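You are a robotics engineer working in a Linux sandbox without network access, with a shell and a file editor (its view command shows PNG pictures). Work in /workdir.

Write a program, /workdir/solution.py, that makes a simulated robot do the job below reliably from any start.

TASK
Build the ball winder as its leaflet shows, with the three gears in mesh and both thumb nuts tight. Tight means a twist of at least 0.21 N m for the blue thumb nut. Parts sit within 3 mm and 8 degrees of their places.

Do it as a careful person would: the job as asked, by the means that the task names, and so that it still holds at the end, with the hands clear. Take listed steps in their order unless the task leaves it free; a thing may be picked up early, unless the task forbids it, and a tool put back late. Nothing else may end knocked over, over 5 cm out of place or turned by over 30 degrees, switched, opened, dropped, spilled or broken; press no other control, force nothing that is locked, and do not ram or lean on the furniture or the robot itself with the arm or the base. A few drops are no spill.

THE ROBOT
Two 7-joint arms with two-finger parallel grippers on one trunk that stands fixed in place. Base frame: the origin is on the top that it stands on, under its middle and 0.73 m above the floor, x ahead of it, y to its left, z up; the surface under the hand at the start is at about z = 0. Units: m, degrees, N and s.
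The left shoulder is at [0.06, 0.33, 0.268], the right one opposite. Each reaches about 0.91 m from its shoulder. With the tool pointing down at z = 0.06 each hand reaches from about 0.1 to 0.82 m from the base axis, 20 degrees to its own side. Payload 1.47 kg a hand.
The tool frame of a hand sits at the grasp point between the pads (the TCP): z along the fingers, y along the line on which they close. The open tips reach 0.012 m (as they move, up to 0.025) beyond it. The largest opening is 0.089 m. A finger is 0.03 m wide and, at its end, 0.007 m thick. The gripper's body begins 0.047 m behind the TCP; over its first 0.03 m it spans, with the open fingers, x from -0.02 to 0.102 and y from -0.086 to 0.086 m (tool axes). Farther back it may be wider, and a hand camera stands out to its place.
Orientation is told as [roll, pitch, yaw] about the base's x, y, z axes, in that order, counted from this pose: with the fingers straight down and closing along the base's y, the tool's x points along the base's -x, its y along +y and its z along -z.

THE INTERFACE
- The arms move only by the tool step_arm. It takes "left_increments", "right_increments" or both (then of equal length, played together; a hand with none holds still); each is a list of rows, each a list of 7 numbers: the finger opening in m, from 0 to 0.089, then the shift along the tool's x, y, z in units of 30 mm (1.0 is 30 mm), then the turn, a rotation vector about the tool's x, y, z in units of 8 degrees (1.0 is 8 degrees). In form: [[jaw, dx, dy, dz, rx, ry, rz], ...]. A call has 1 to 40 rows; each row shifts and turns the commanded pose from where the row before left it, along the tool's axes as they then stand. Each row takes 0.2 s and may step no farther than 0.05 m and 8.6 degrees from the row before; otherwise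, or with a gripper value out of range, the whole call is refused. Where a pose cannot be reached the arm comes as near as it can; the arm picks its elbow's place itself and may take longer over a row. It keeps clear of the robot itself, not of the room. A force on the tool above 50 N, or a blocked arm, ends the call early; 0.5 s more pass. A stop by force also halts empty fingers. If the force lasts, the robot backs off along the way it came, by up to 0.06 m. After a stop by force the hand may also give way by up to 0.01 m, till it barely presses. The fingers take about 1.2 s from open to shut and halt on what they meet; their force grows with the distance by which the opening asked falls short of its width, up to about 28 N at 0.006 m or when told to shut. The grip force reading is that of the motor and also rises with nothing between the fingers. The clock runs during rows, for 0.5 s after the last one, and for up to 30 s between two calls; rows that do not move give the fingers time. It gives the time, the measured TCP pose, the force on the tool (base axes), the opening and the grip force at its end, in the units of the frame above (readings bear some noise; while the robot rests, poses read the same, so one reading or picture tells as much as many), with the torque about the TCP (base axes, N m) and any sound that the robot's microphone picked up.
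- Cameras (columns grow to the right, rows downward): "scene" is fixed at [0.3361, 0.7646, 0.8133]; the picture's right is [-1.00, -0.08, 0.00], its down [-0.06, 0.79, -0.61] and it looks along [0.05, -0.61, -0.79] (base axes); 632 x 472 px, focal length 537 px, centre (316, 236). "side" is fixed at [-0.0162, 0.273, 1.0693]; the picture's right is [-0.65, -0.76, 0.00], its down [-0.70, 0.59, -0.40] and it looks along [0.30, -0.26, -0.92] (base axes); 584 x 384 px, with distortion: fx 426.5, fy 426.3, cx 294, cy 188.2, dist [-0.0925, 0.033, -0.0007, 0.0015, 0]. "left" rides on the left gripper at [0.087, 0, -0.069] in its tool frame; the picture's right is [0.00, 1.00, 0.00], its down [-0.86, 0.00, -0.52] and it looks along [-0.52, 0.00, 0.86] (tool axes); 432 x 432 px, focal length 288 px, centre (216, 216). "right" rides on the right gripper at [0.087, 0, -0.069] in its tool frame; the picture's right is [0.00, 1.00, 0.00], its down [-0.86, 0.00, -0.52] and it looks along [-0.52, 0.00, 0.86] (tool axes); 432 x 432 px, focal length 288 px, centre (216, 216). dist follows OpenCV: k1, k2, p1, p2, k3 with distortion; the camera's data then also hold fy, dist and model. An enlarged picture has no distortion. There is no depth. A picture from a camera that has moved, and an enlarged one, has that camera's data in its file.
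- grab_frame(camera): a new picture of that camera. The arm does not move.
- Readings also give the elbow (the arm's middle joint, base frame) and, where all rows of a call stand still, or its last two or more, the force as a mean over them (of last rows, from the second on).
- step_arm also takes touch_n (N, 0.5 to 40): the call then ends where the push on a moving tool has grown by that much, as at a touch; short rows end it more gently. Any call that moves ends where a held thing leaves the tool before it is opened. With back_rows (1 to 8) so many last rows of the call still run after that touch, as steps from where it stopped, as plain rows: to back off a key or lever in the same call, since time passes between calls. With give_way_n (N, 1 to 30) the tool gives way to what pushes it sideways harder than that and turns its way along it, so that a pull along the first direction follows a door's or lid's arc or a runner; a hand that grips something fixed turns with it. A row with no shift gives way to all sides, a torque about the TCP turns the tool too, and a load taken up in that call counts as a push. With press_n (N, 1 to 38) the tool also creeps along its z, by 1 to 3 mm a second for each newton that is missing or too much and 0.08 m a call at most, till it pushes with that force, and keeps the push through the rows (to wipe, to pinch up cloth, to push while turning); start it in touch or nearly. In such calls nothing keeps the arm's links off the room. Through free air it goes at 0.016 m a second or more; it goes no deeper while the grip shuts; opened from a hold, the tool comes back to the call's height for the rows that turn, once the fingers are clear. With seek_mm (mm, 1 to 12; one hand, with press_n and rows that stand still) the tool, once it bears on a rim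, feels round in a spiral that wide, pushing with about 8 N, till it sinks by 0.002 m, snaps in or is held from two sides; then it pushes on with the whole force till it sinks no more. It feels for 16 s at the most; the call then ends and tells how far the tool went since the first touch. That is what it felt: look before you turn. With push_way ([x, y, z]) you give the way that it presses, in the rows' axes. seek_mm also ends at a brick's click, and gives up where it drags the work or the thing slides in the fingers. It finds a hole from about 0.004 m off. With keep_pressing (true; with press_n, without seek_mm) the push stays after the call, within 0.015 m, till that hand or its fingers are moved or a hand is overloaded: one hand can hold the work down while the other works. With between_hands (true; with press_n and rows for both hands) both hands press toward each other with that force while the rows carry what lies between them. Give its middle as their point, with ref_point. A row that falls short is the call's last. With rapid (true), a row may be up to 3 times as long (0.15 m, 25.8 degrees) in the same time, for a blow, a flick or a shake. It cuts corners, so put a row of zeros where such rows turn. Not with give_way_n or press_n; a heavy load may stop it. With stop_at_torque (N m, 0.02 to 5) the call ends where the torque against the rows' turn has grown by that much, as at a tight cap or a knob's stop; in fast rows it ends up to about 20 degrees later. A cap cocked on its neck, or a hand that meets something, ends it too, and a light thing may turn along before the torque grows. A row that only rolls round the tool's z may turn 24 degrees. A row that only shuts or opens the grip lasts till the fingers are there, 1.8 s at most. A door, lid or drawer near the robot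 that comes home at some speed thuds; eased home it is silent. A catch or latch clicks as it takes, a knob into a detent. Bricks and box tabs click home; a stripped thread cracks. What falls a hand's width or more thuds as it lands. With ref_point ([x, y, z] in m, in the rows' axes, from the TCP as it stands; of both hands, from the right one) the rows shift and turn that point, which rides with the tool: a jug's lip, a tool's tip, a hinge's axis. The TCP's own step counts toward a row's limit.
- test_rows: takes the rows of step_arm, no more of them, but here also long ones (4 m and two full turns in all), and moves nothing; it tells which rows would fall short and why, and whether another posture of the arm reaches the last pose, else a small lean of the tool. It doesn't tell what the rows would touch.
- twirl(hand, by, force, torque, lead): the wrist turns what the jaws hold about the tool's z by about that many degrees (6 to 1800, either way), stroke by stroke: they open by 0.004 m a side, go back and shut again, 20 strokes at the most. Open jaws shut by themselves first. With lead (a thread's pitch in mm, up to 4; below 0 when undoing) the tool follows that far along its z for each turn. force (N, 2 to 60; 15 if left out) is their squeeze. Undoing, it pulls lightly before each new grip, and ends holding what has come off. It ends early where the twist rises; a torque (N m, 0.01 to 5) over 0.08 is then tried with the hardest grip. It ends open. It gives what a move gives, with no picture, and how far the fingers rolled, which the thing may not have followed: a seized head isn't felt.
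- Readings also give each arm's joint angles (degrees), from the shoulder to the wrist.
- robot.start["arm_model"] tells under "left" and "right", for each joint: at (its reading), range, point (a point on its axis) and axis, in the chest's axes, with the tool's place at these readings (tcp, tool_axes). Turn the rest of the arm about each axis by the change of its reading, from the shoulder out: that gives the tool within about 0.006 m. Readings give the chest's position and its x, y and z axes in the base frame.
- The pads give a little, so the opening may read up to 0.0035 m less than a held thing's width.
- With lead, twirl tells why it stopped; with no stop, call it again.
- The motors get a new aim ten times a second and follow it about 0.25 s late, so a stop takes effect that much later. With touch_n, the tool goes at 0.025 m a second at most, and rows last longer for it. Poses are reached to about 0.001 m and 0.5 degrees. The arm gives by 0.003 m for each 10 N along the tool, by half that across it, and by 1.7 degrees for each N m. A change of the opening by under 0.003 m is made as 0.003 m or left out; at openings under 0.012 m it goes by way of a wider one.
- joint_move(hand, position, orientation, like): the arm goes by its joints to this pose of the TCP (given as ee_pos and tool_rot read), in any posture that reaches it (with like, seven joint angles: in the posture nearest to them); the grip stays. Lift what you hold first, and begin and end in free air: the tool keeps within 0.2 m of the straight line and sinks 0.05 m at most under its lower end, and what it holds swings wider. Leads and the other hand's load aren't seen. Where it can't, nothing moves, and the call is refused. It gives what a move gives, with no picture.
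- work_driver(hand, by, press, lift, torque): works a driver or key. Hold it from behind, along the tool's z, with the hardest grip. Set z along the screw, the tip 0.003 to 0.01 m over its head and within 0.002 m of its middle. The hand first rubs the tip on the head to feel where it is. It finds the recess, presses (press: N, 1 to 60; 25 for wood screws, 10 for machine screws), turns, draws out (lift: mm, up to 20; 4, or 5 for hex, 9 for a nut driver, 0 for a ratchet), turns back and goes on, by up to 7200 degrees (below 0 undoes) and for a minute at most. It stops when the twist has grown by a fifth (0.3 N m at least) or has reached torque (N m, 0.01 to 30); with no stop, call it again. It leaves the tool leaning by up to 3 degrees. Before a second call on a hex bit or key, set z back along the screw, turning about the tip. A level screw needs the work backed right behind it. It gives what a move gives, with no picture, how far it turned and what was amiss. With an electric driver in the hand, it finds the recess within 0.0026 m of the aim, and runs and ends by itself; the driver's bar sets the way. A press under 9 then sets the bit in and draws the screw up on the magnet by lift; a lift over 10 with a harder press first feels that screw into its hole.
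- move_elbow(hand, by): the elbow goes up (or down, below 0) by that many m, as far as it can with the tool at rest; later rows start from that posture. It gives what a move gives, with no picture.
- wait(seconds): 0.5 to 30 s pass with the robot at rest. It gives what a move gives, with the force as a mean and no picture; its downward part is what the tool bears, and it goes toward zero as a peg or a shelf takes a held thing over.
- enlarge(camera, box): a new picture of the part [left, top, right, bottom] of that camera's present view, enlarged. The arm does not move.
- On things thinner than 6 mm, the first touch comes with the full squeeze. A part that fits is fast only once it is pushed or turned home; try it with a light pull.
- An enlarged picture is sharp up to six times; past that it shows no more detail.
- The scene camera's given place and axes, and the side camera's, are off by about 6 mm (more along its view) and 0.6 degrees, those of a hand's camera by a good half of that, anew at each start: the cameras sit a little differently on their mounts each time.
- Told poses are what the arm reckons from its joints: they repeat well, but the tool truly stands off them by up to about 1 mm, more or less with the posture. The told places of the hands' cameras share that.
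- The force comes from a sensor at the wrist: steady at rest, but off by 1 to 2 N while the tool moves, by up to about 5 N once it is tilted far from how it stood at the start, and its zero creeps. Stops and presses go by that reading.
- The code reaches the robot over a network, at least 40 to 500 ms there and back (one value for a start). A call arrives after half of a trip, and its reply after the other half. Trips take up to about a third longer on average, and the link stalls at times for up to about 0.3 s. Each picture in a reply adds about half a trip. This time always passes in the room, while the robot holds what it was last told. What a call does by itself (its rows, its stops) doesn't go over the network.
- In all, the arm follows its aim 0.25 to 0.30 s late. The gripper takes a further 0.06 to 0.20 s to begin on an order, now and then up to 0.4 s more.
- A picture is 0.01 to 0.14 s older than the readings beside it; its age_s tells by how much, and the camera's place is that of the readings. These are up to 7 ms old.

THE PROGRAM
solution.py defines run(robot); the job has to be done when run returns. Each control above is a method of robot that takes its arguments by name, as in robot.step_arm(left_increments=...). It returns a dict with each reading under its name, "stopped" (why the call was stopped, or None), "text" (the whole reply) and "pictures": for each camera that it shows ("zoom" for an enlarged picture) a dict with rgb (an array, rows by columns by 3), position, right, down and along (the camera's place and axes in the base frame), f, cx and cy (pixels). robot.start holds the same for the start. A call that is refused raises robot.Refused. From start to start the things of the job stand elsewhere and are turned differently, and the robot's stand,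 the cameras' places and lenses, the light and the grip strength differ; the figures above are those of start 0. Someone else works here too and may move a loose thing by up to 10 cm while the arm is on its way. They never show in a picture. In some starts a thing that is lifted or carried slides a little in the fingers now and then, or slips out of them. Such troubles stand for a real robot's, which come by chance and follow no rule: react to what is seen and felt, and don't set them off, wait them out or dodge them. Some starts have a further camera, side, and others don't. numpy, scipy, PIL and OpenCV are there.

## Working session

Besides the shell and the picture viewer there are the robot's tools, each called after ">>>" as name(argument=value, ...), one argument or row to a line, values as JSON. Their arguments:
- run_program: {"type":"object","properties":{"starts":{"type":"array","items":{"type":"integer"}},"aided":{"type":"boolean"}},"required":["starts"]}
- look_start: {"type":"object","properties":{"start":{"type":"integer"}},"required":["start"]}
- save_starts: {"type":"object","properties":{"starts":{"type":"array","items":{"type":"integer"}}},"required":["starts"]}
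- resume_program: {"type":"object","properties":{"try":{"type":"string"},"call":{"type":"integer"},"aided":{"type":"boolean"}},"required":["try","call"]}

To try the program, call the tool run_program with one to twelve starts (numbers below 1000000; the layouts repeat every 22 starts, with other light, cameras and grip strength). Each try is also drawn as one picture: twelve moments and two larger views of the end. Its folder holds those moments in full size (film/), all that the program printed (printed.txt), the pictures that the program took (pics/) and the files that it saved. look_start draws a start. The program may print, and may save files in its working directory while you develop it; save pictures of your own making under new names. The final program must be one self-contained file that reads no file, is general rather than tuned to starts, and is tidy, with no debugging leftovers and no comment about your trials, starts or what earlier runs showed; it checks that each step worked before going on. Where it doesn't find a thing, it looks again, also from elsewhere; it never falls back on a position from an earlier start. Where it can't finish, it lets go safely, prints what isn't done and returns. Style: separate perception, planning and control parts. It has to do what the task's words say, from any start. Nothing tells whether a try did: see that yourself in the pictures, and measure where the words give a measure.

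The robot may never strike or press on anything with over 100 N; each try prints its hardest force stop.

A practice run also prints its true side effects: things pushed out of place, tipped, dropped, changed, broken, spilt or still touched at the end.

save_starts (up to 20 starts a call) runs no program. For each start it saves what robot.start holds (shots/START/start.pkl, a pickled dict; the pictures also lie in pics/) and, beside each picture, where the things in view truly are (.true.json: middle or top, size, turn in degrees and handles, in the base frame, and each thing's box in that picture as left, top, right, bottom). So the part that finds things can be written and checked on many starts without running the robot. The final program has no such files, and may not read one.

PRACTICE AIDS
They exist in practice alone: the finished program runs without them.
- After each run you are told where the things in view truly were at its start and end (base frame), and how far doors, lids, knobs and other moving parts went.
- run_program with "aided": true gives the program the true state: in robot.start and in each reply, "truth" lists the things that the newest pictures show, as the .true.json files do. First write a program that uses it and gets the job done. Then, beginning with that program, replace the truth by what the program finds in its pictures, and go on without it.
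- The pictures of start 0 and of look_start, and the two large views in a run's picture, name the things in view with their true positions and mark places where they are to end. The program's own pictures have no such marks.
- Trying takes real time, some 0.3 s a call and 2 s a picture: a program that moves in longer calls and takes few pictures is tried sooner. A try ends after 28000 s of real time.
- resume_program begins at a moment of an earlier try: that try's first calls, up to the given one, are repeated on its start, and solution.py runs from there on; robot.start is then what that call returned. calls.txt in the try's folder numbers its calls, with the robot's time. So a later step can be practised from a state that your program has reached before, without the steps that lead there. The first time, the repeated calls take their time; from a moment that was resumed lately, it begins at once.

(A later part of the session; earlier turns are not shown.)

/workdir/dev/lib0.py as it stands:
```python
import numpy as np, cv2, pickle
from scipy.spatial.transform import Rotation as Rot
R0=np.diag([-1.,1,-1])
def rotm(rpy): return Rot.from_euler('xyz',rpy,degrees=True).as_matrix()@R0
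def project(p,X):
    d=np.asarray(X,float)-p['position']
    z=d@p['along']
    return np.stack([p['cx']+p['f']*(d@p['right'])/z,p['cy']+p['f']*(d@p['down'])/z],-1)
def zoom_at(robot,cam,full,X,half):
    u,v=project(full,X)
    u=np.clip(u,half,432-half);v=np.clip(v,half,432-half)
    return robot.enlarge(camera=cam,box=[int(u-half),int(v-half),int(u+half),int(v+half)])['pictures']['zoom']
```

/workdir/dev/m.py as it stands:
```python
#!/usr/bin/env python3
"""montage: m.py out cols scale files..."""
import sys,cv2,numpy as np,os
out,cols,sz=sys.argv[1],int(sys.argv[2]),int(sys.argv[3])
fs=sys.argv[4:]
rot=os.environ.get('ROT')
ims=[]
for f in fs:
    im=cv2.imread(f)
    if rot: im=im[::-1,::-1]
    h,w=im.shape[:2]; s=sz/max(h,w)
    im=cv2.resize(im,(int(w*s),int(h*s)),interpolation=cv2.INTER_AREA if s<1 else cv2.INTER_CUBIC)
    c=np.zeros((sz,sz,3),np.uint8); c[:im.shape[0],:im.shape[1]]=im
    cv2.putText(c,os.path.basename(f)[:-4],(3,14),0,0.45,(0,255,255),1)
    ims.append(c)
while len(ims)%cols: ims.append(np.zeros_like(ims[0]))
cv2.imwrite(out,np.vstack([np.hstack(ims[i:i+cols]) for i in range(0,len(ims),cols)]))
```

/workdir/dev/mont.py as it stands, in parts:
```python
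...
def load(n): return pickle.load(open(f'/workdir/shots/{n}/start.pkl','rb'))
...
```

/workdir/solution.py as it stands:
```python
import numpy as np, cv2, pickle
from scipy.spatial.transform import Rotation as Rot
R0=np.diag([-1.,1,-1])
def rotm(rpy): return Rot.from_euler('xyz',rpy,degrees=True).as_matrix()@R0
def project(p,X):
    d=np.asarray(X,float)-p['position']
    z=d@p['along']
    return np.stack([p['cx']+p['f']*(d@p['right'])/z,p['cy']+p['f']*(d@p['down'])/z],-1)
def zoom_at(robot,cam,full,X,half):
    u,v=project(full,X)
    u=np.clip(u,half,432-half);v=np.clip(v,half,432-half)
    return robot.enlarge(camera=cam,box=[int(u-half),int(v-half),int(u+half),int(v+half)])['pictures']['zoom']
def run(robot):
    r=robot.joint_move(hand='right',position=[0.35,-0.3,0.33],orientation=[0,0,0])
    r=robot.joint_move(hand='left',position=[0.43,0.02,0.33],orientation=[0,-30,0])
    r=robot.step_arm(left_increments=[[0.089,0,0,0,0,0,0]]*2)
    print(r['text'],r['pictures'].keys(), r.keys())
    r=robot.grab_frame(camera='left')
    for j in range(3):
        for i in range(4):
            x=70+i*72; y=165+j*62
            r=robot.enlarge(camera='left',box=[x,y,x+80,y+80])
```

View /workdir/v/a.png

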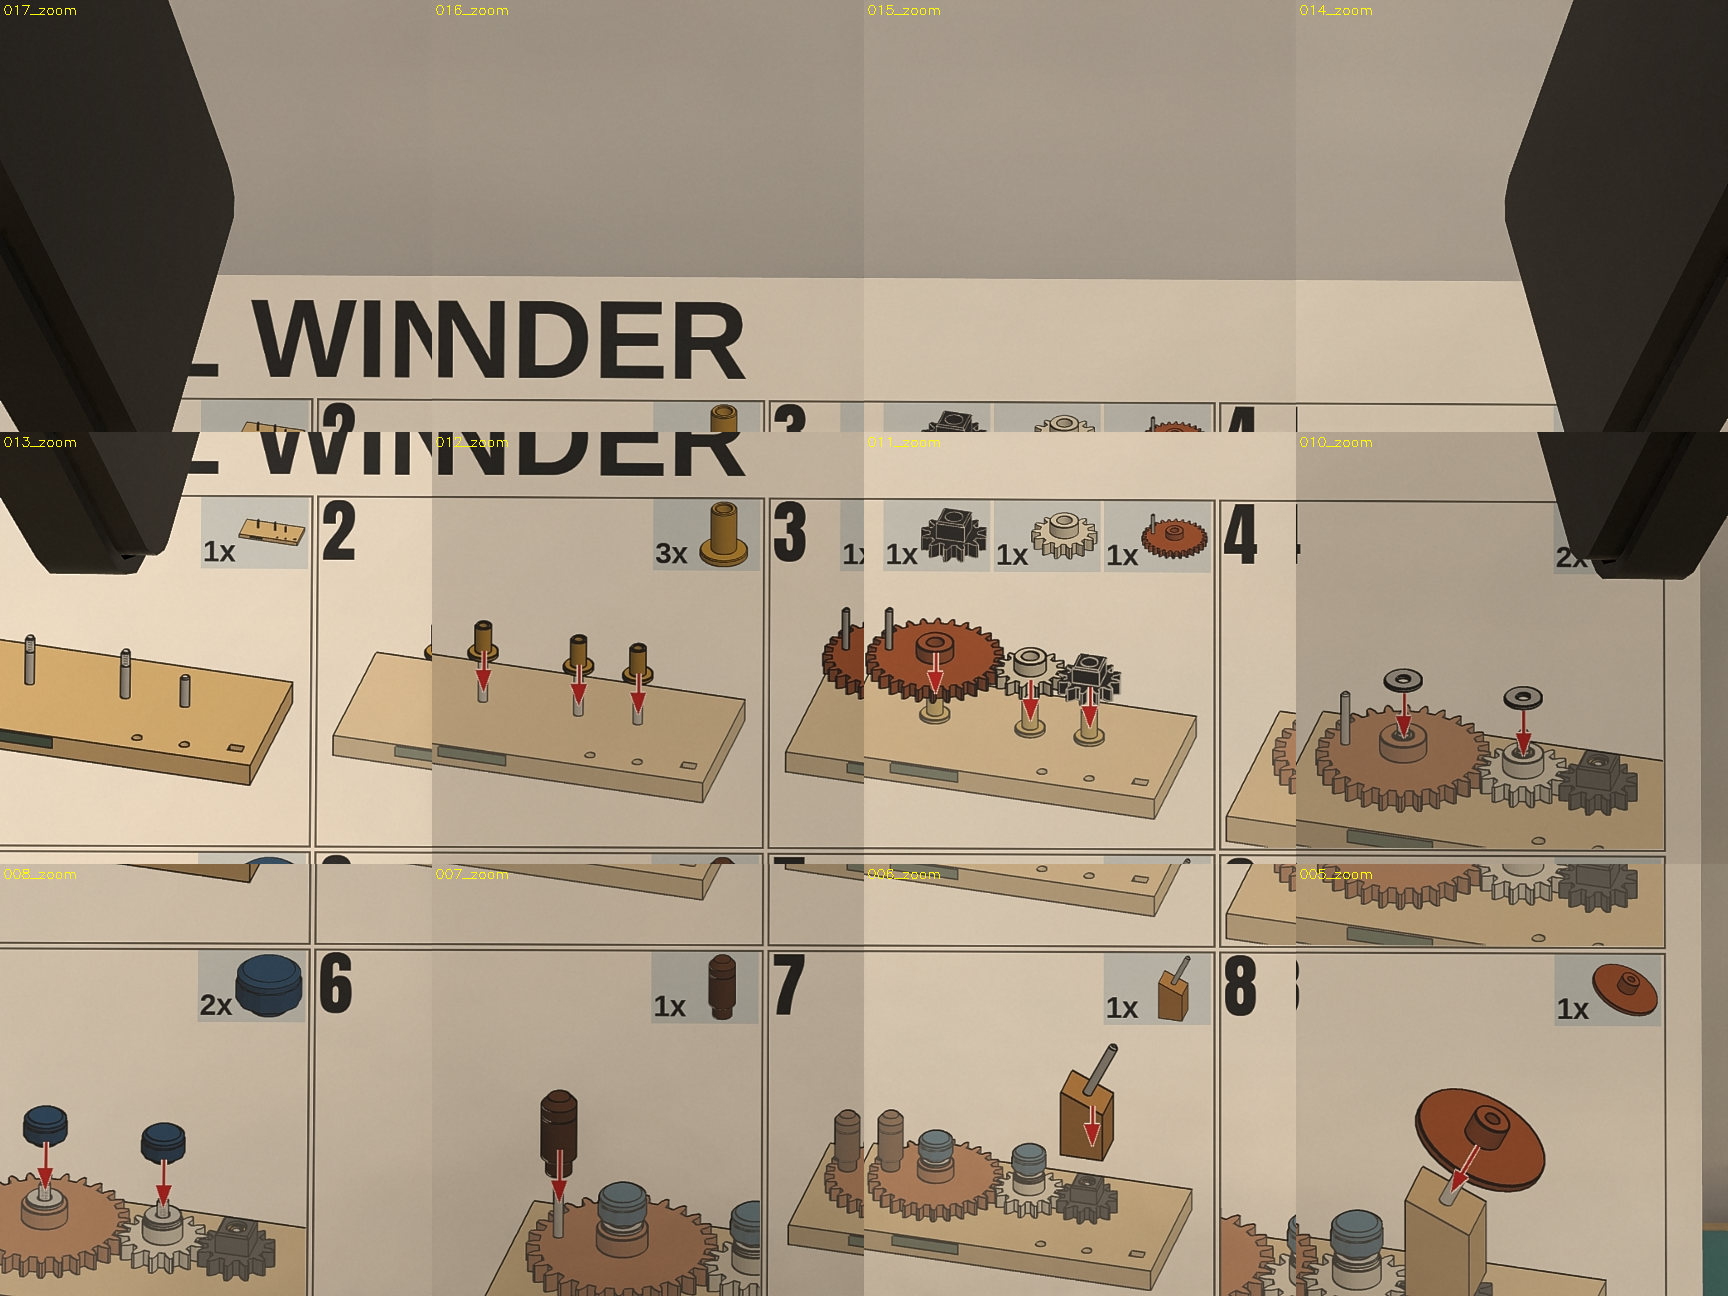

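```bash
cd /workdir; cat >> dev/lib0.py <<'E'
CAM_P=np.array([0.087,0,-0.069])
def pose(r,h): return np.array(r[h+'_ee_pos']),rotm(r[h+'_tool_rot'])
def rows_to(p0,Ra,p1,Rb,jaw,step=0.03,ang=8.0,n=None):
    rv=Rot.from_matrix(Ra.T@Rb).as_rotvec()
    if n is None: n=int(max(1,np.ceil(np.linalg.norm(p1-p0)/step),np.ceil(np.degrees(np.linalg.norm(rv))/ang)))
    rows=[];R=Ra.copy();dR=Rot.from_rotvec(rv/n).as_matrix()
    for i in range(n):
        rows.append([jaw,*(R.T@(p1-p0)/n/0.03),*(np.degrees(rv)/n/8)]);R=R@dR
    return [[float(x) for x in r] for r in rows]
class H:
    def __init__(s,robot):
        s.robot=robot;s.r=robot.start;s.jaw={'left':0.089,'right':0.089}
    def go(s,h,p,R,jaw=None,step=0.035,hold=1,**kw):
        if jaw is not None: s.jaw[h]=jaw
        if not isinstance(R,np.ndarray) or R.shape!=(3,3): R=rotm(R)
        p0,Ra=pose(s.r,h)
        rows=rows_to(p0,Ra,np.array(p,float),R,s.jaw[h],step)+[[s.jaw[h],0,0,0,0,0,0]]*hold
        for i in range(0,len(rows),40):
            s.r=s.robot.step_arm(**{h+'_increments':rows[i:i+40]},**kw)
            if s.r['stopped']: print('STOP',s.r['stopped']);break
        p1,Rb=pose(s.r,h)
        return (p1-p)*1000, np.degrees(Rot.from_matrix(Rb@R.T).as_rotvec())
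    def view(s,h,X,dist,yaw,pitch):
        R=Rot.from_euler('z',yaw,degrees=True).as_matrix()@rotm([0,pitch,0])
        along=R@np.array([-0.518,0,0.855])
        return s.go(h,np.array(X)-along*dist-R@CAM_P,R)
E
cat dev/lib0.py > solution.py; cat >> solution.py <<'E'
def run(robot):
    s=H(robot)
    log=[]
    def shot(h,name,X,size,views):
        for (d,yaw,pitch) in views:
            p,R=pose(s.r,h)
            e=s.view(h,X,d,yaw,pitch)
            half=int(max(36,288*size/d/2))
            z=robot.enlarge(camera=h,box=[216-half,216-half,216+half,216+half])['pictures']['zoom']
            log.append((name,h,X,z,{k:v for k,v in s.r.items() if k!='pictures'}))
            print(name,np.round(e[0],1),np.round(e[1],1))
    s.go('right',[0.35,-0.35,0.35],[0,0,0])
    V=[(0.24,0,31),(0.26,0,-25)]
    shot('left','bush',[0.431,0.221,0.024],0.05,V)
    shot('left','black',[0.502,0.204,0.023],0.08,V)
    shot('left','grip',[0.474,0.398,0.037],0.08,V)
    shot('left','white',[0.419,0.481,0.019],0.08,V)
    shot('left','crank',[0.336,0.287,0.03],0.14,[(0.25,0,31),(0.26,-60,-20)])
    shot('left','washer',[0.225,0.13,0.019],0.05,[(0.24,0,0),(0.26,-80,-25)])
    shot('left','post',[0.175,0.099,0.026],0.07,[(0.24,-80,0),(0.26,-80,-30)])
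    shot('left','nut',[0.504,0.051,0.02],0.05,V)
    shot('left','axle1',[0.36,0.13,0.05],0.07,[(0.24,0,31),(0.26,-30,-25)])
    shot('left','axle2',[0.36,0.02,0.05],0.1,[(0.24,0,31),(0.26,-30,-25)])
    s.go('left',[0.35,0.35,0.35],[0,0,0])
    shot('right','disc',[0.485,-0.096,0.019],0.1,V)
    shot('right','holes',[0.295,-0.04,0.03],0.13,[(0.24,0,31),(0.26,30,-5)])
    s.go('right',[0.35,-0.25,0.35],[0,0,0])
    shot('right','guide',[0.335,-0.34,0.08],0.16,[(0.3,0,0),(0.3,-40,-25)])
    shot('right','spool',[0.265,-0.374,0.048],0.1,[(0.3,0,31),(0.3,-90,-20)])
    shot('right','head',[0.193,-0.27,0.064],0.13,[(0.3,0,31),(0.3,-90,-20)])
    pickle.dump(log,open('geo0.pkl','wb'))
E
```

```text
(no output)
```

>>> run_program(
  starts=[0],
  aided=true,
)

```text
start 0: the program ran to its end; ended at 86 s after 63 calls; force stops 0; side effects: none; picture: runs/005_start0/film.png
truly, at the start (base frame, m): flanged brass bush middle [0.232, 0.357, 0.024], turned -105.0 degrees; flanged brass bush middle [0.431, 0.221, 0.024], turned -127.0 degrees; flanged brass bush middle [0.17, -0.012, 0.015], turned -179.0 degrees; large crank gear middle [0.336, 0.287, 0.035], turned 174.0 degrees; white idler gear middle [0.419, 0.481, 0.019], turned -95.0 degrees; black spool gear middle [0.502, 0.204, 0.023], turned 38.0 degrees; steel axle washer middle [0.225, 0.13, 0.019], turned -90.0 degrees; steel axle washer middle [0.225, 0.07, 0.019], turned -90.0 degrees; crank grip middle [0.474, 0.398, 0.037], turned -114.0 degrees; slanted spool head middle [0.193, -0.27, 0.064], turned 132.0 degrees; spool disc middle [0.485, -0.096, 0.019], turned 123.0 degrees; winding spool middle [0.265, -0.374, 0.048], turned 123.0 degrees; wire yarn guide middle [0.335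, -0.34, 0.08], turned -90.0 degrees; green tension post middle [0.175, 0.099, 0.026], turned 56.0 degrees; green tension post middle [0.428, -0.244, 0.035], turned 66.0 degrees; blue thumb nut middle [0.504, 0.051, 0.02], turned 95.0 degrees
truly, at the end (base frame, m): flanged brass bush middle [0.232, 0.357, 0.024], turned -105.0 degrees; flanged brass bush middle [0.431, 0.221, 0.024], turned -127.0 degrees; flanged brass bush middle [0.17, -0.012, 0.015], turned -179.0 degrees; large crank gear middle [0.336, 0.287, 0.035], turned 174.0 degrees; white idler gear middle [0.419, 0.481, 0.019], turned -95.0 degrees; black spool gear middle [0.502, 0.204, 0.023], turned 38.0 degrees; steel axle washer middle [0.225, 0.13, 0.019], turned -90.0 degrees; steel axle washer middle [0.225, 0.07, 0.019], turned -90.0 degrees; crank grip middle [0.474, 0.398, 0.037], turned -114.0 degrees; slanted spool head middle [0.193, -0.27, 0.064], turned 132.0 degrees; spool disc middle [0.485, -0.096, 0.019], turned 123.0 degrees; winding spool middle [0.265, -0.374, 0.048], turned 123.0 degrees; wire yarn guide middle [0.335, -0.34, 0.08], turned -90.0 degrees; green tension post middle [0.175, 0.099, 0.026], turned 56.0 degrees; green tension post middle [0.428, -0.244, 0.035], turned 66.0 degrees; blue thumb nut middle [0.504, 0.051, 0.02], turned 95.0 degrees
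bush [-0.1  0.8  0.2] [ 0.2  0.  -0. ]
bush [-0.1  0.1 -0.2] [-0.2 -0.   0.1]
black [ 0.6 -0.9 -0.3] [-0.3  0.1 -0. ]
black [-0.6  0.1  0. ] [ 0.5 -0.1 -0.1]
grip [ 0.1  0.1 -0.8] [-0.2  0.1  0.1]
grip [-0.5 -0.3 -0.4] [-0.1 -0.2 -0.1]
white [ 0.2  0.2 -0.3] [-0.1  0.1  0.3]
white [-0.2  0.4  0.1] [-0.  -0.  -0.2]
crank [-0.2  1.1 -0.3] [ 0.2 -0.2  0.2]
crank [ 18.2 -19.9   5.7] [ 5.5  9.9 11.6]
washer [-0.2  0.2 -0.8] [-0.  -0.2 -0.4]
washer [ -8.1 -44.8   7.5] [ 7.2  8.6 33.2]
post [-0.  -0.8 -0.4] [-0.1 -0.2 -0.1]
post [  6.6 -37.2  13.7] [13.6  2.5  0.3]
nut [ 0.3 -1.4 -1.7] [ 0.   0.1 -0.4]
nut [-0.6  0.8  0.1] [ 0.1  0.1 -0.1]
axle1 [-0.4 -0.7  0.5] [0.1 0.  0. ]
axle1 [-0.2  0.4 -0.4] [-0.2 -0.2  0.4]
axle2 [-0.3 -0.7 -1.3] [ 0.2  0.1 -0.3]
axle2 [-0.2 -0.4  0.8] [-0.1 -0.   0.2]
disc [-0.2  0.5  0.4] [ 0.  -0.1  0.3]
disc [-0.3  0.4  0.3] [ 0.1 -0.  -0.1]
holes [-0.2  0.2 -0.3] [0.2 0.1 0.1]
holes [ 0.4 -0.7  0.3] [-0.1 -0.2 -0. ]
STOP stopped in row 4 (right hand): the arm was blocked (forearm on something outside); the commanded pose is now the measured one
guide [42.6 46.6 41.2] [-0.3  0.1  0.2]
guide [-0.4  0.  -0. ] [ 0.  -0.3 -0. ]
spool [ 1.1 -0.2 -0.1] [ 0.1  0.2 -0.2]
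spool [-1.   0.4 -0.5] [-0.1 -0.   0.1]
head [ 0.4 -0.5  0.6] [ 0.1 -0.  -0.1]
head [ 0.  -0.1 -0.5] [-0.1 -0.   0.1]
```

```bash
cd /workdir; ls runs/005_start0 runs/005_start0/film; python3 dev/m.py v/a.png 5 380 $(ls runs/005_start0/pics/*zoom.png | head -20); python3 dev/m.py v/b.png 5 380 $(ls runs/005_start0/pics/*zoom.png | tail -10); python3 -c "
import pickle
for n,h,X,z,r in pickle.load(open('runs/005_start0/geo0.pkl','rb')): print(n,r['t'],r[h+'_ee_pos'],r[h+'_tool_rot'],r[h+'_joint angles'],r[h+'_elbow'])
" | tail -22;  python3 -c "
import pickle
print(pickle.load(open('runs/005_start0/geo0.pkl','rb'))[0][4]['truth'][:2])"
```

```text
runs/005_start0:
calls.txt
film
film.png
geo0.pkl
pics
printed.txt
solution.py

runs/005_start0/film:
00_0s.png
01_7s.png
02_18s.png
03_23s.png
04_30s.png
05_36s.png
06_51s.png
07_56s.png
08_61s.png
09_68s.png
10_83s.png
11_86s.png
crank 26.4 [0.3739, 0.2881, 0.1757] [0.2, 30.8, 0.3] [104.3, -53.8, -81.8, 122.5, -33.3, 99.3, -134.9] [0.1681, 0.5419, 0.447]
crank 29.6 [0.3056, 0.3513, 0.1634] [-4.8, -9.7, -47.1] [73.6, -115.3, -56.6, 157.3, -64.0, 115.9, -175.0] [0.0241, 0.6079, 0.1689]
washer 32.1 [0.1875, 0.1302, 0.1544] [0.0, -0.2, -0.4] [104.1, -61.4, -44.3, 163.7, -40.0, 73.6, -88.0] [0.154, 0.553, 0.4412]
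washer 34.3 [0.1981, 0.1916, 0.1453] [-4.5, -14.8, -45.2] [81.0, -107.3, -47.9, 180.5, -52.8, 92.3, -145.2] [0.053, 0.623, 0.214]
post 36.2 [0.1685, 0.135, 0.1618] [0.2, -0.1, -80.1] [119.7, -78.1, -49.8, 163.0, -48.6, 89.3, -153.2] [0.234, 0.5531, 0.3609]
post 37.6 [0.1611, 0.178, 0.1486] [-0.1, -16.2, -79.7] [90.4, -115.7, -47.6, 181.3, -50.4, 98.9, -169.2] [0.1009, 0.6089, 0.173]
nut 40.9 [0.5425, 0.0496, 0.1543] [0.0, 31.1, -0.4] [173.7, -70.6, -103.0, 55.2, -43.0, 111.6, -128.7] [0.3441, 0.3098, 0.3539]
nut 43.3 [0.3954, 0.0518, 0.1389] [0.1, -24.9, -0.1] [130.5, -46.2, -77.5, 141.8, -79.6, 65.3, -79.9] [0.2311, 0.4519, 0.4789]
axle1 45.6 [0.3978, 0.1293, 0.1865] [0.1, 31.0, 0.1] [135.4, -62.6, -85.7, 107.9, -34.9, 99.5, -115.4] [0.2812, 0.4739, 0.406]
axle1 48.1 [0.2663, 0.1844, 0.1684] [-0.1, -25.3, -29.6] [82.3, -96.7, -46.4, 177.9, -66.2, 82.1, -128.9] [0.0579, 0.6281, 0.2701]
axle2 50.8 [0.3979, 0.0193, 0.1847] [0.2, 31.1, -0.2] [156.0, -60.1, -94.2, 95.7, -31.6, 95.4, -111.6] [0.3148, 0.3861, 0.4112]
axle2 53.2 [0.2663, 0.0736, 0.1696] [-0.1, -25.1, -29.8] [111.4, -63.9, -52.2, 163.5, -72.7, 66.7, -103.5] [0.1891, 0.5471, 0.4258]
disc 59.1 [0.523, -0.0955, 0.1554] [0.0, 30.9, 0.3] [34.6, 39.8, -19.5, 74.0, 20.6, 98.4, -166.7] [0.2562, -0.216, 0.461]
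disc 61.4 [0.3767, -0.0956, 0.1381] [0.1, -25.0, -0.1] [51.3, -15.8, -11.5, 154.9, -43.9, 27.6, -103.0] [0.049, -0.3602, 0.5642]
holes 63.9 [0.333, -0.0398, 0.1657] [0.2, 31.1, 0.2] [59.4, 11.0, -24.5, 115.2, 21.7, 82.2, -154.1] [0.131, -0.252, 0.5461]
holes 66.0 [0.2427, -0.0711, 0.1789] [-0.2, -5.1, 30.0] [67.7, -31.5, -11.3, 154.8, -10.6, 52.2, -145.9] [0.028, -0.435, 0.545]
guide 70.9 [0.3092, -0.2934, 0.3087] [-0.3, 0.1, 0.2] [41.8, -50.1, -21.3, 140.2, -16.4, 88.1, -151.8] [-0.0711, -0.473, 0.4941]
guide 73.0 [0.2264, -0.2492, 0.221] [0.2, -25.2, -40.1] [35.4, -73.2, 17.9, 168.4, -7.9, 79.9, -97.4] [-0.1661, -0.4709, 0.401]
spool 75.7 [0.304, -0.3742, 0.2438] [0.1, 31.2, -0.1] [42.4, -24.0, -43.1, 130.5, -12.8, 99.3, -171.9] [0.0219, -0.4131, 0.5512]
spool 79.1 [0.264, -0.2452, 0.2003] [0.0, -20.1, -89.9] [23.7, -42.1, 13.3, 156.2, -8.1, 76.4, -54.7] [-0.0899, -0.383, 0.5201]
head 82.6 [0.2313, -0.2705, 0.2605] [0.1, 31.0, 0.0] [49.5, -38.3, -30.8, 140.3, -4.0, 101.9, -150.8] [-0.0149, -0.4588, 0.526]
head 86.1 [0.193, -0.1417, 0.2163] [0.0, -20.1, -89.9] [29.6, -37.6, 29.2, 147.0, 4.9, 83.0, -40.3] [-0.077, -0.378, 0.5281]
[{'name': 'flanged brass bush', 'centre': [0.232, 0.357, 0.024], 'size': [0.026, 0.025, 0.03], 'yaw': -105.0, 'tilt': 0, 'foot_top_z': [0.009, 0.039]}, {'name': 'flanged brass bush', 'centre': [0.431, 0.221, 0.024], 'size': [0.026, 0.025, 0.03], 'yaw': -127.0, 'tilt': 0, 'foot_top_z': [0.009, 0.039]}]
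```

View /workdir/v/a.png

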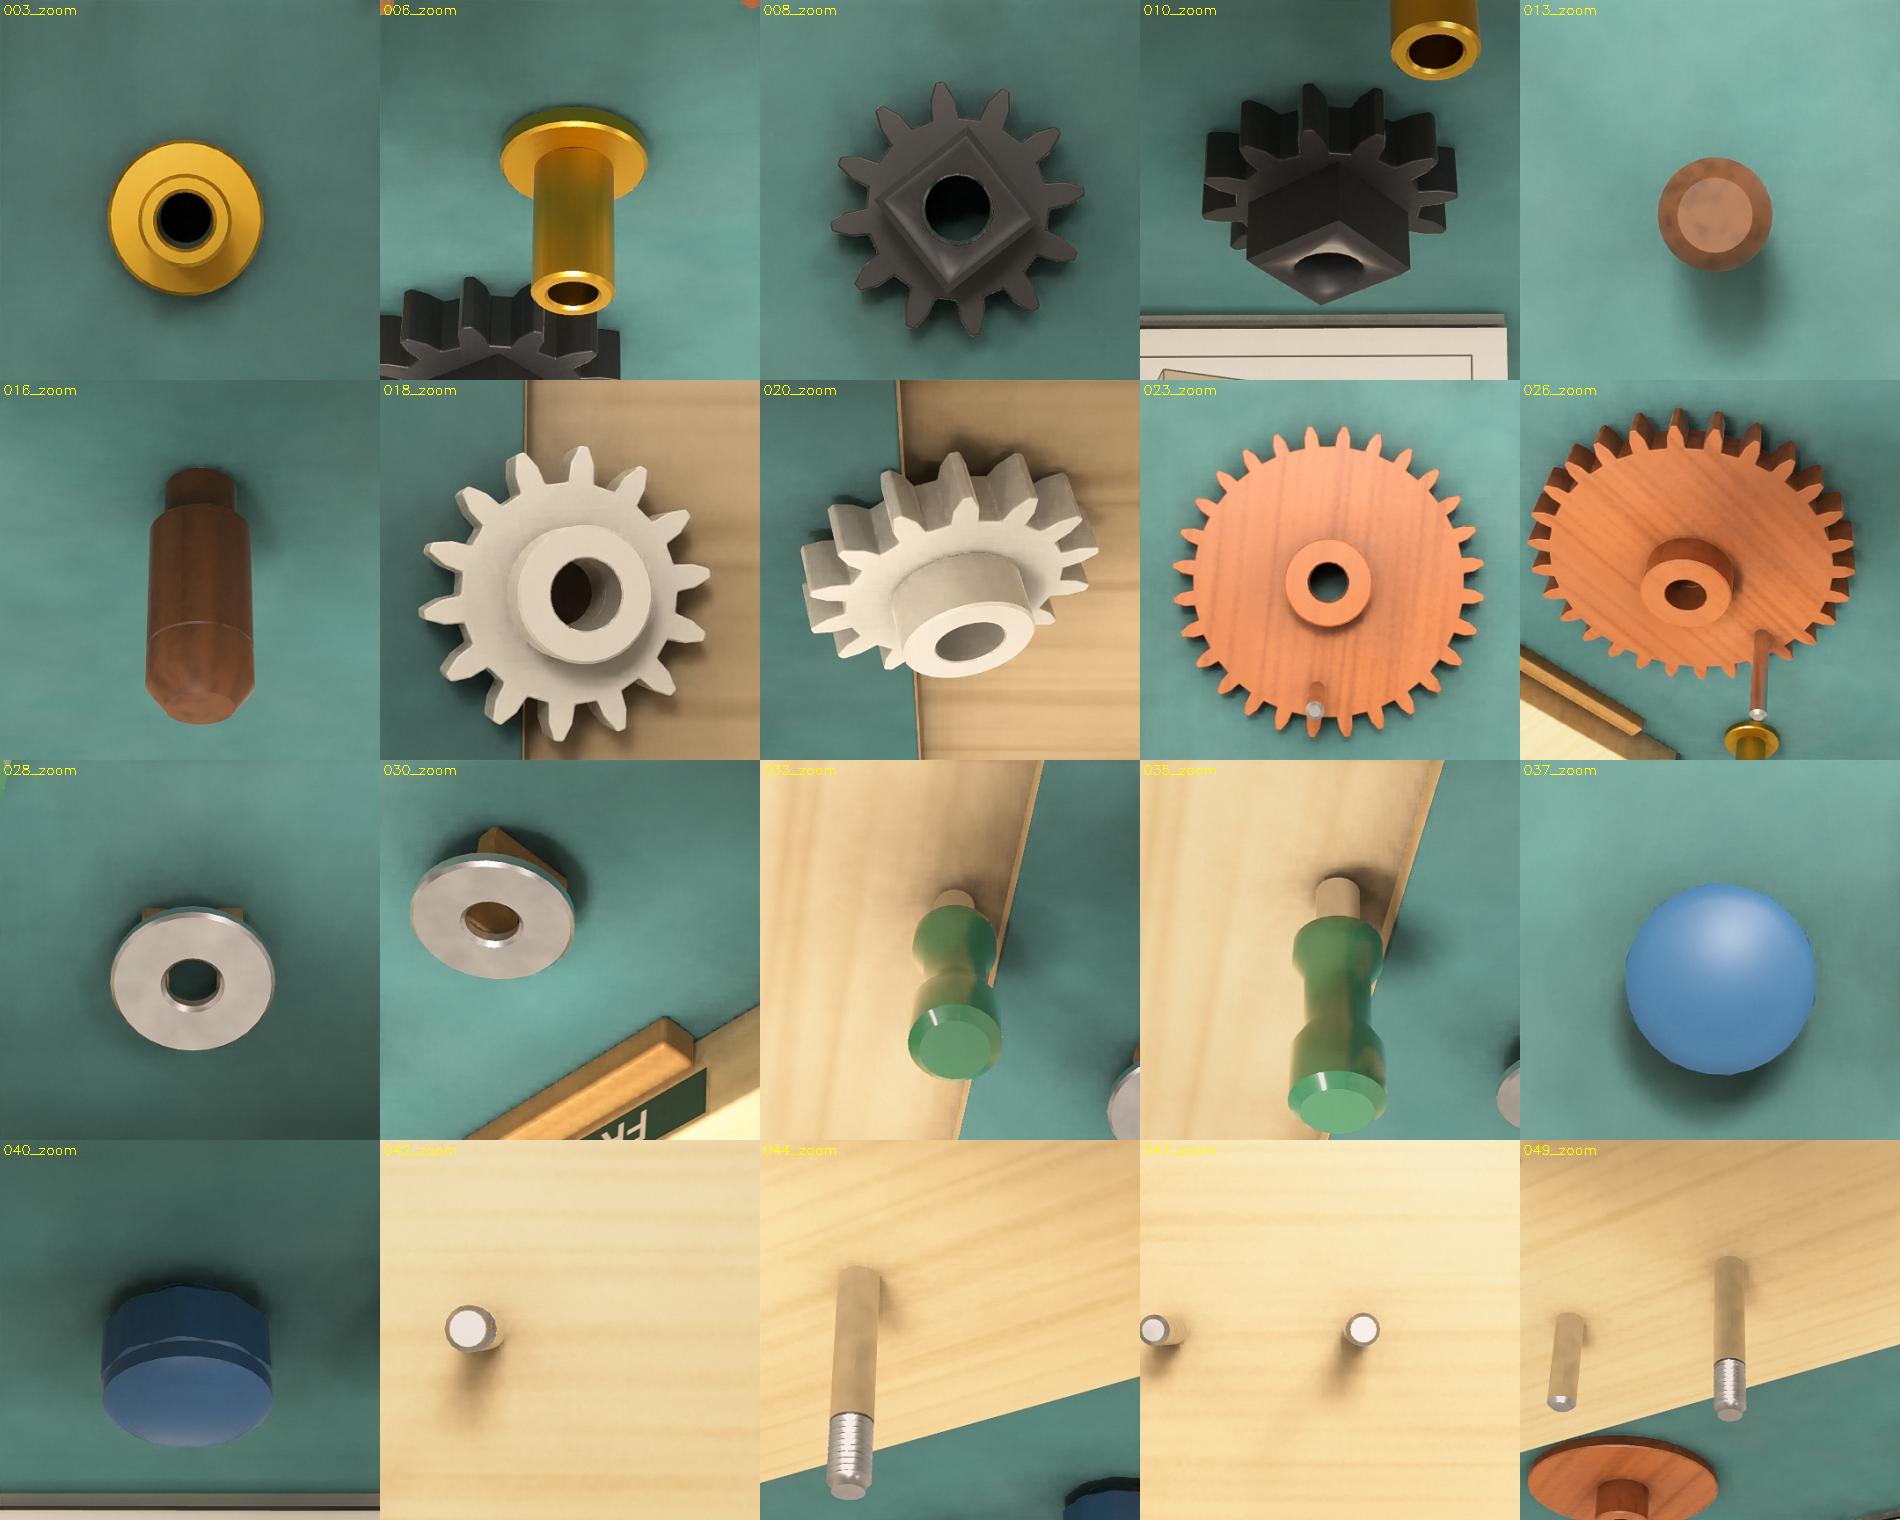

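View /workdir/v/b.png

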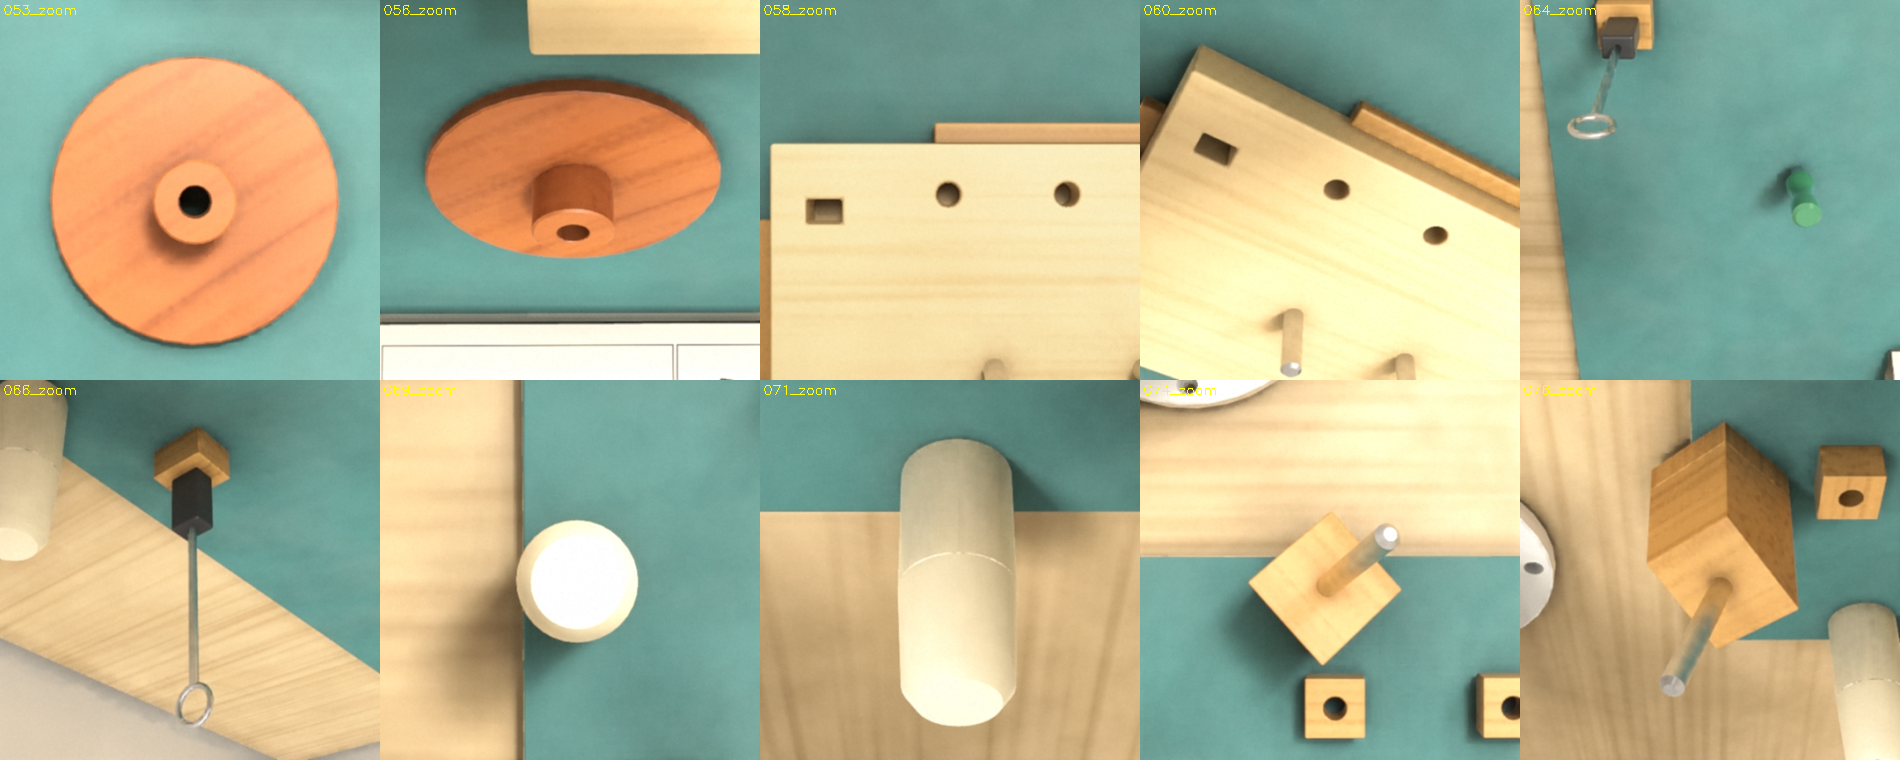

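```bash
cd /workdir; python3 dev/m.py v/a.png 4 480 shots/{1,5,8,9,16,19,20,22,26,32,36,38}/pics/000_side.png
```

```text
(no output)
```

View /workdir/v/a.png

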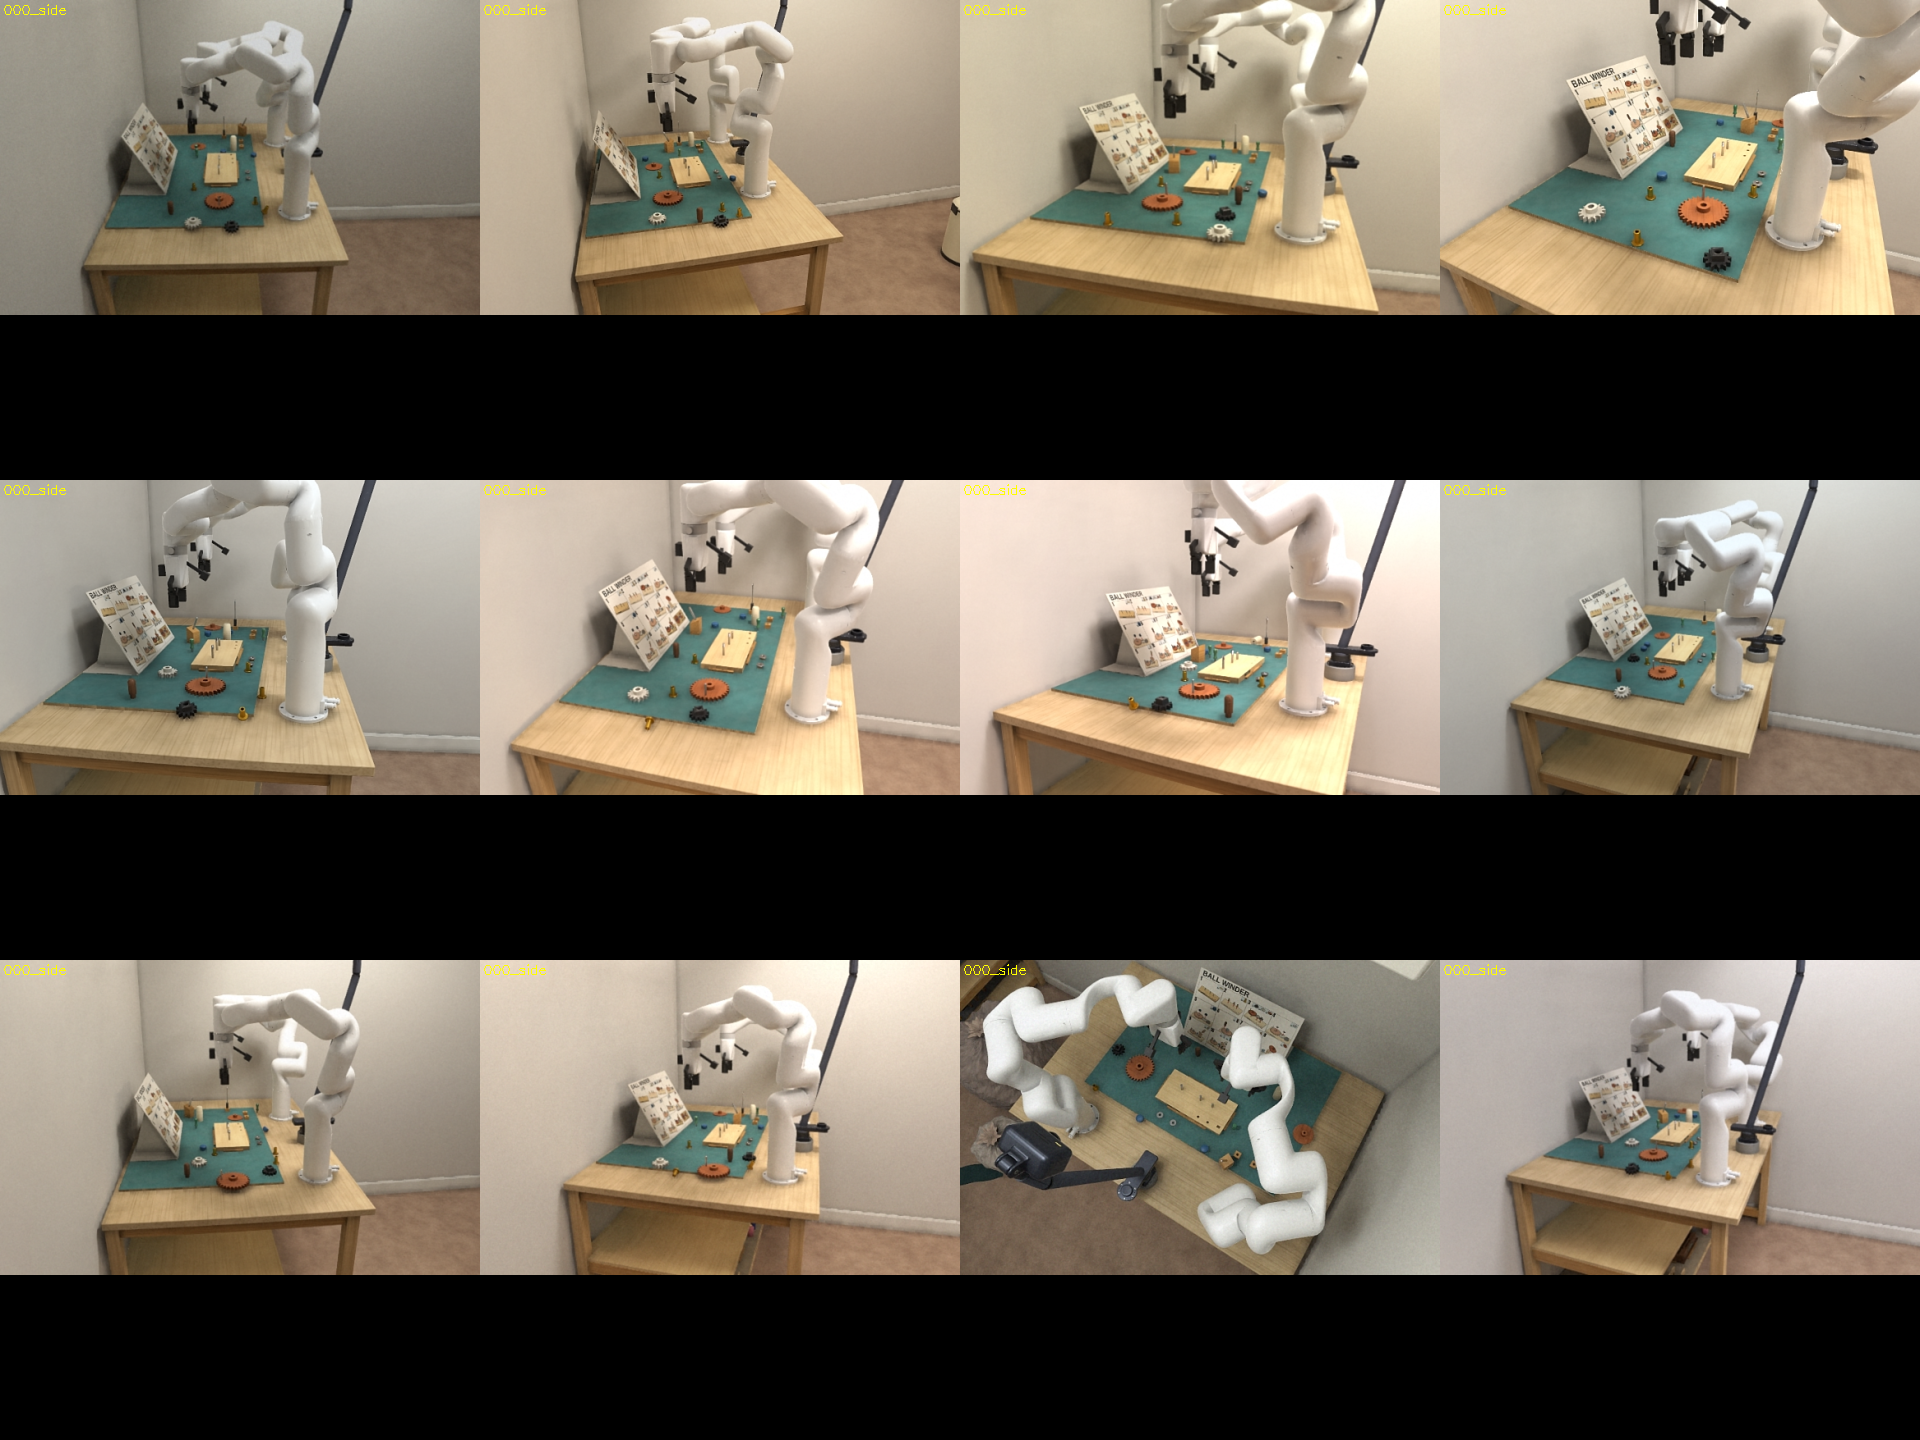

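```bash
cd /workdir; ls -la --time-style=full-iso solution.py runs/005_start0/ | head; python3 - <<'E'
import json
for n in (0,22,1,23):
    th=json.load(open(f'/workdir/shots/{n}/pics/000_scene.true.json'))['things']
    print(n,[ (t['name'][-6:],t['centre'][:2]) for t in th][:4], th[-1]['centre'])
E
python3 dev/m.py v/a.png 6 316 $(for i in $(seq 0 23); do echo shots/$i/pics/000_right.png; done)
```

```text
-rw-r--r-- 1 agent agent 3655 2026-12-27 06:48:34.633655168 +0000 solution.py

runs/005_start0/:
total 17920
drwxr-xr-x 4 agent agent     4096 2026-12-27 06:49:36.201799802 +0000 .
drwxr-xr-x 5 agent agent     4096 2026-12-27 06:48:46.377802040 +0000 ..
-rw-r--r-- 1 agent agent     1151 1970-01-01 00:00:00.000000000 +0000 calls.txt
drwxr-xr-x 2 agent agent     4096 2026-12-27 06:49:36.189799803 +0000 film
-rw-r--r-- 1 agent agent  1381300 1970-01-01 00:00:00.000000000 +0000 film.png
-rw-r--r-- 1 agent agent 16935247 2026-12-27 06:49:31.365800020 +0000 geo0.pkl
0 [('s bush', [0.232, 0.357]), ('s bush', [0.431, 0.221]), ('s bush', [0.17, -0.012]), ('k gear', [0.336, 0.287])] [0.504, 0.051, 0.02]
22 [('s bush', [0.232, 0.357]), ('s bush', [0.431, 0.221]), ('s bush', [0.17, -0.012]), ('k gear', [0.336, 0.287])] [0.504, 0.051, 0.02]
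1 [('s bush', [0.208, 0.275]), ('s bush', [0.458, 0.159]), ('s bush', [0.171, 0.331]), ('k gear', [0.35, 0.26])] [0.338, -0.188, 0.02]
23 [('s bush', [0.208, 0.275]), ('s bush', [0.458, 0.159]), ('s bush', [0.171, 0.331]), ('k gear', [0.35, 0.26])] [0.338, -0.188, 0.02]
```

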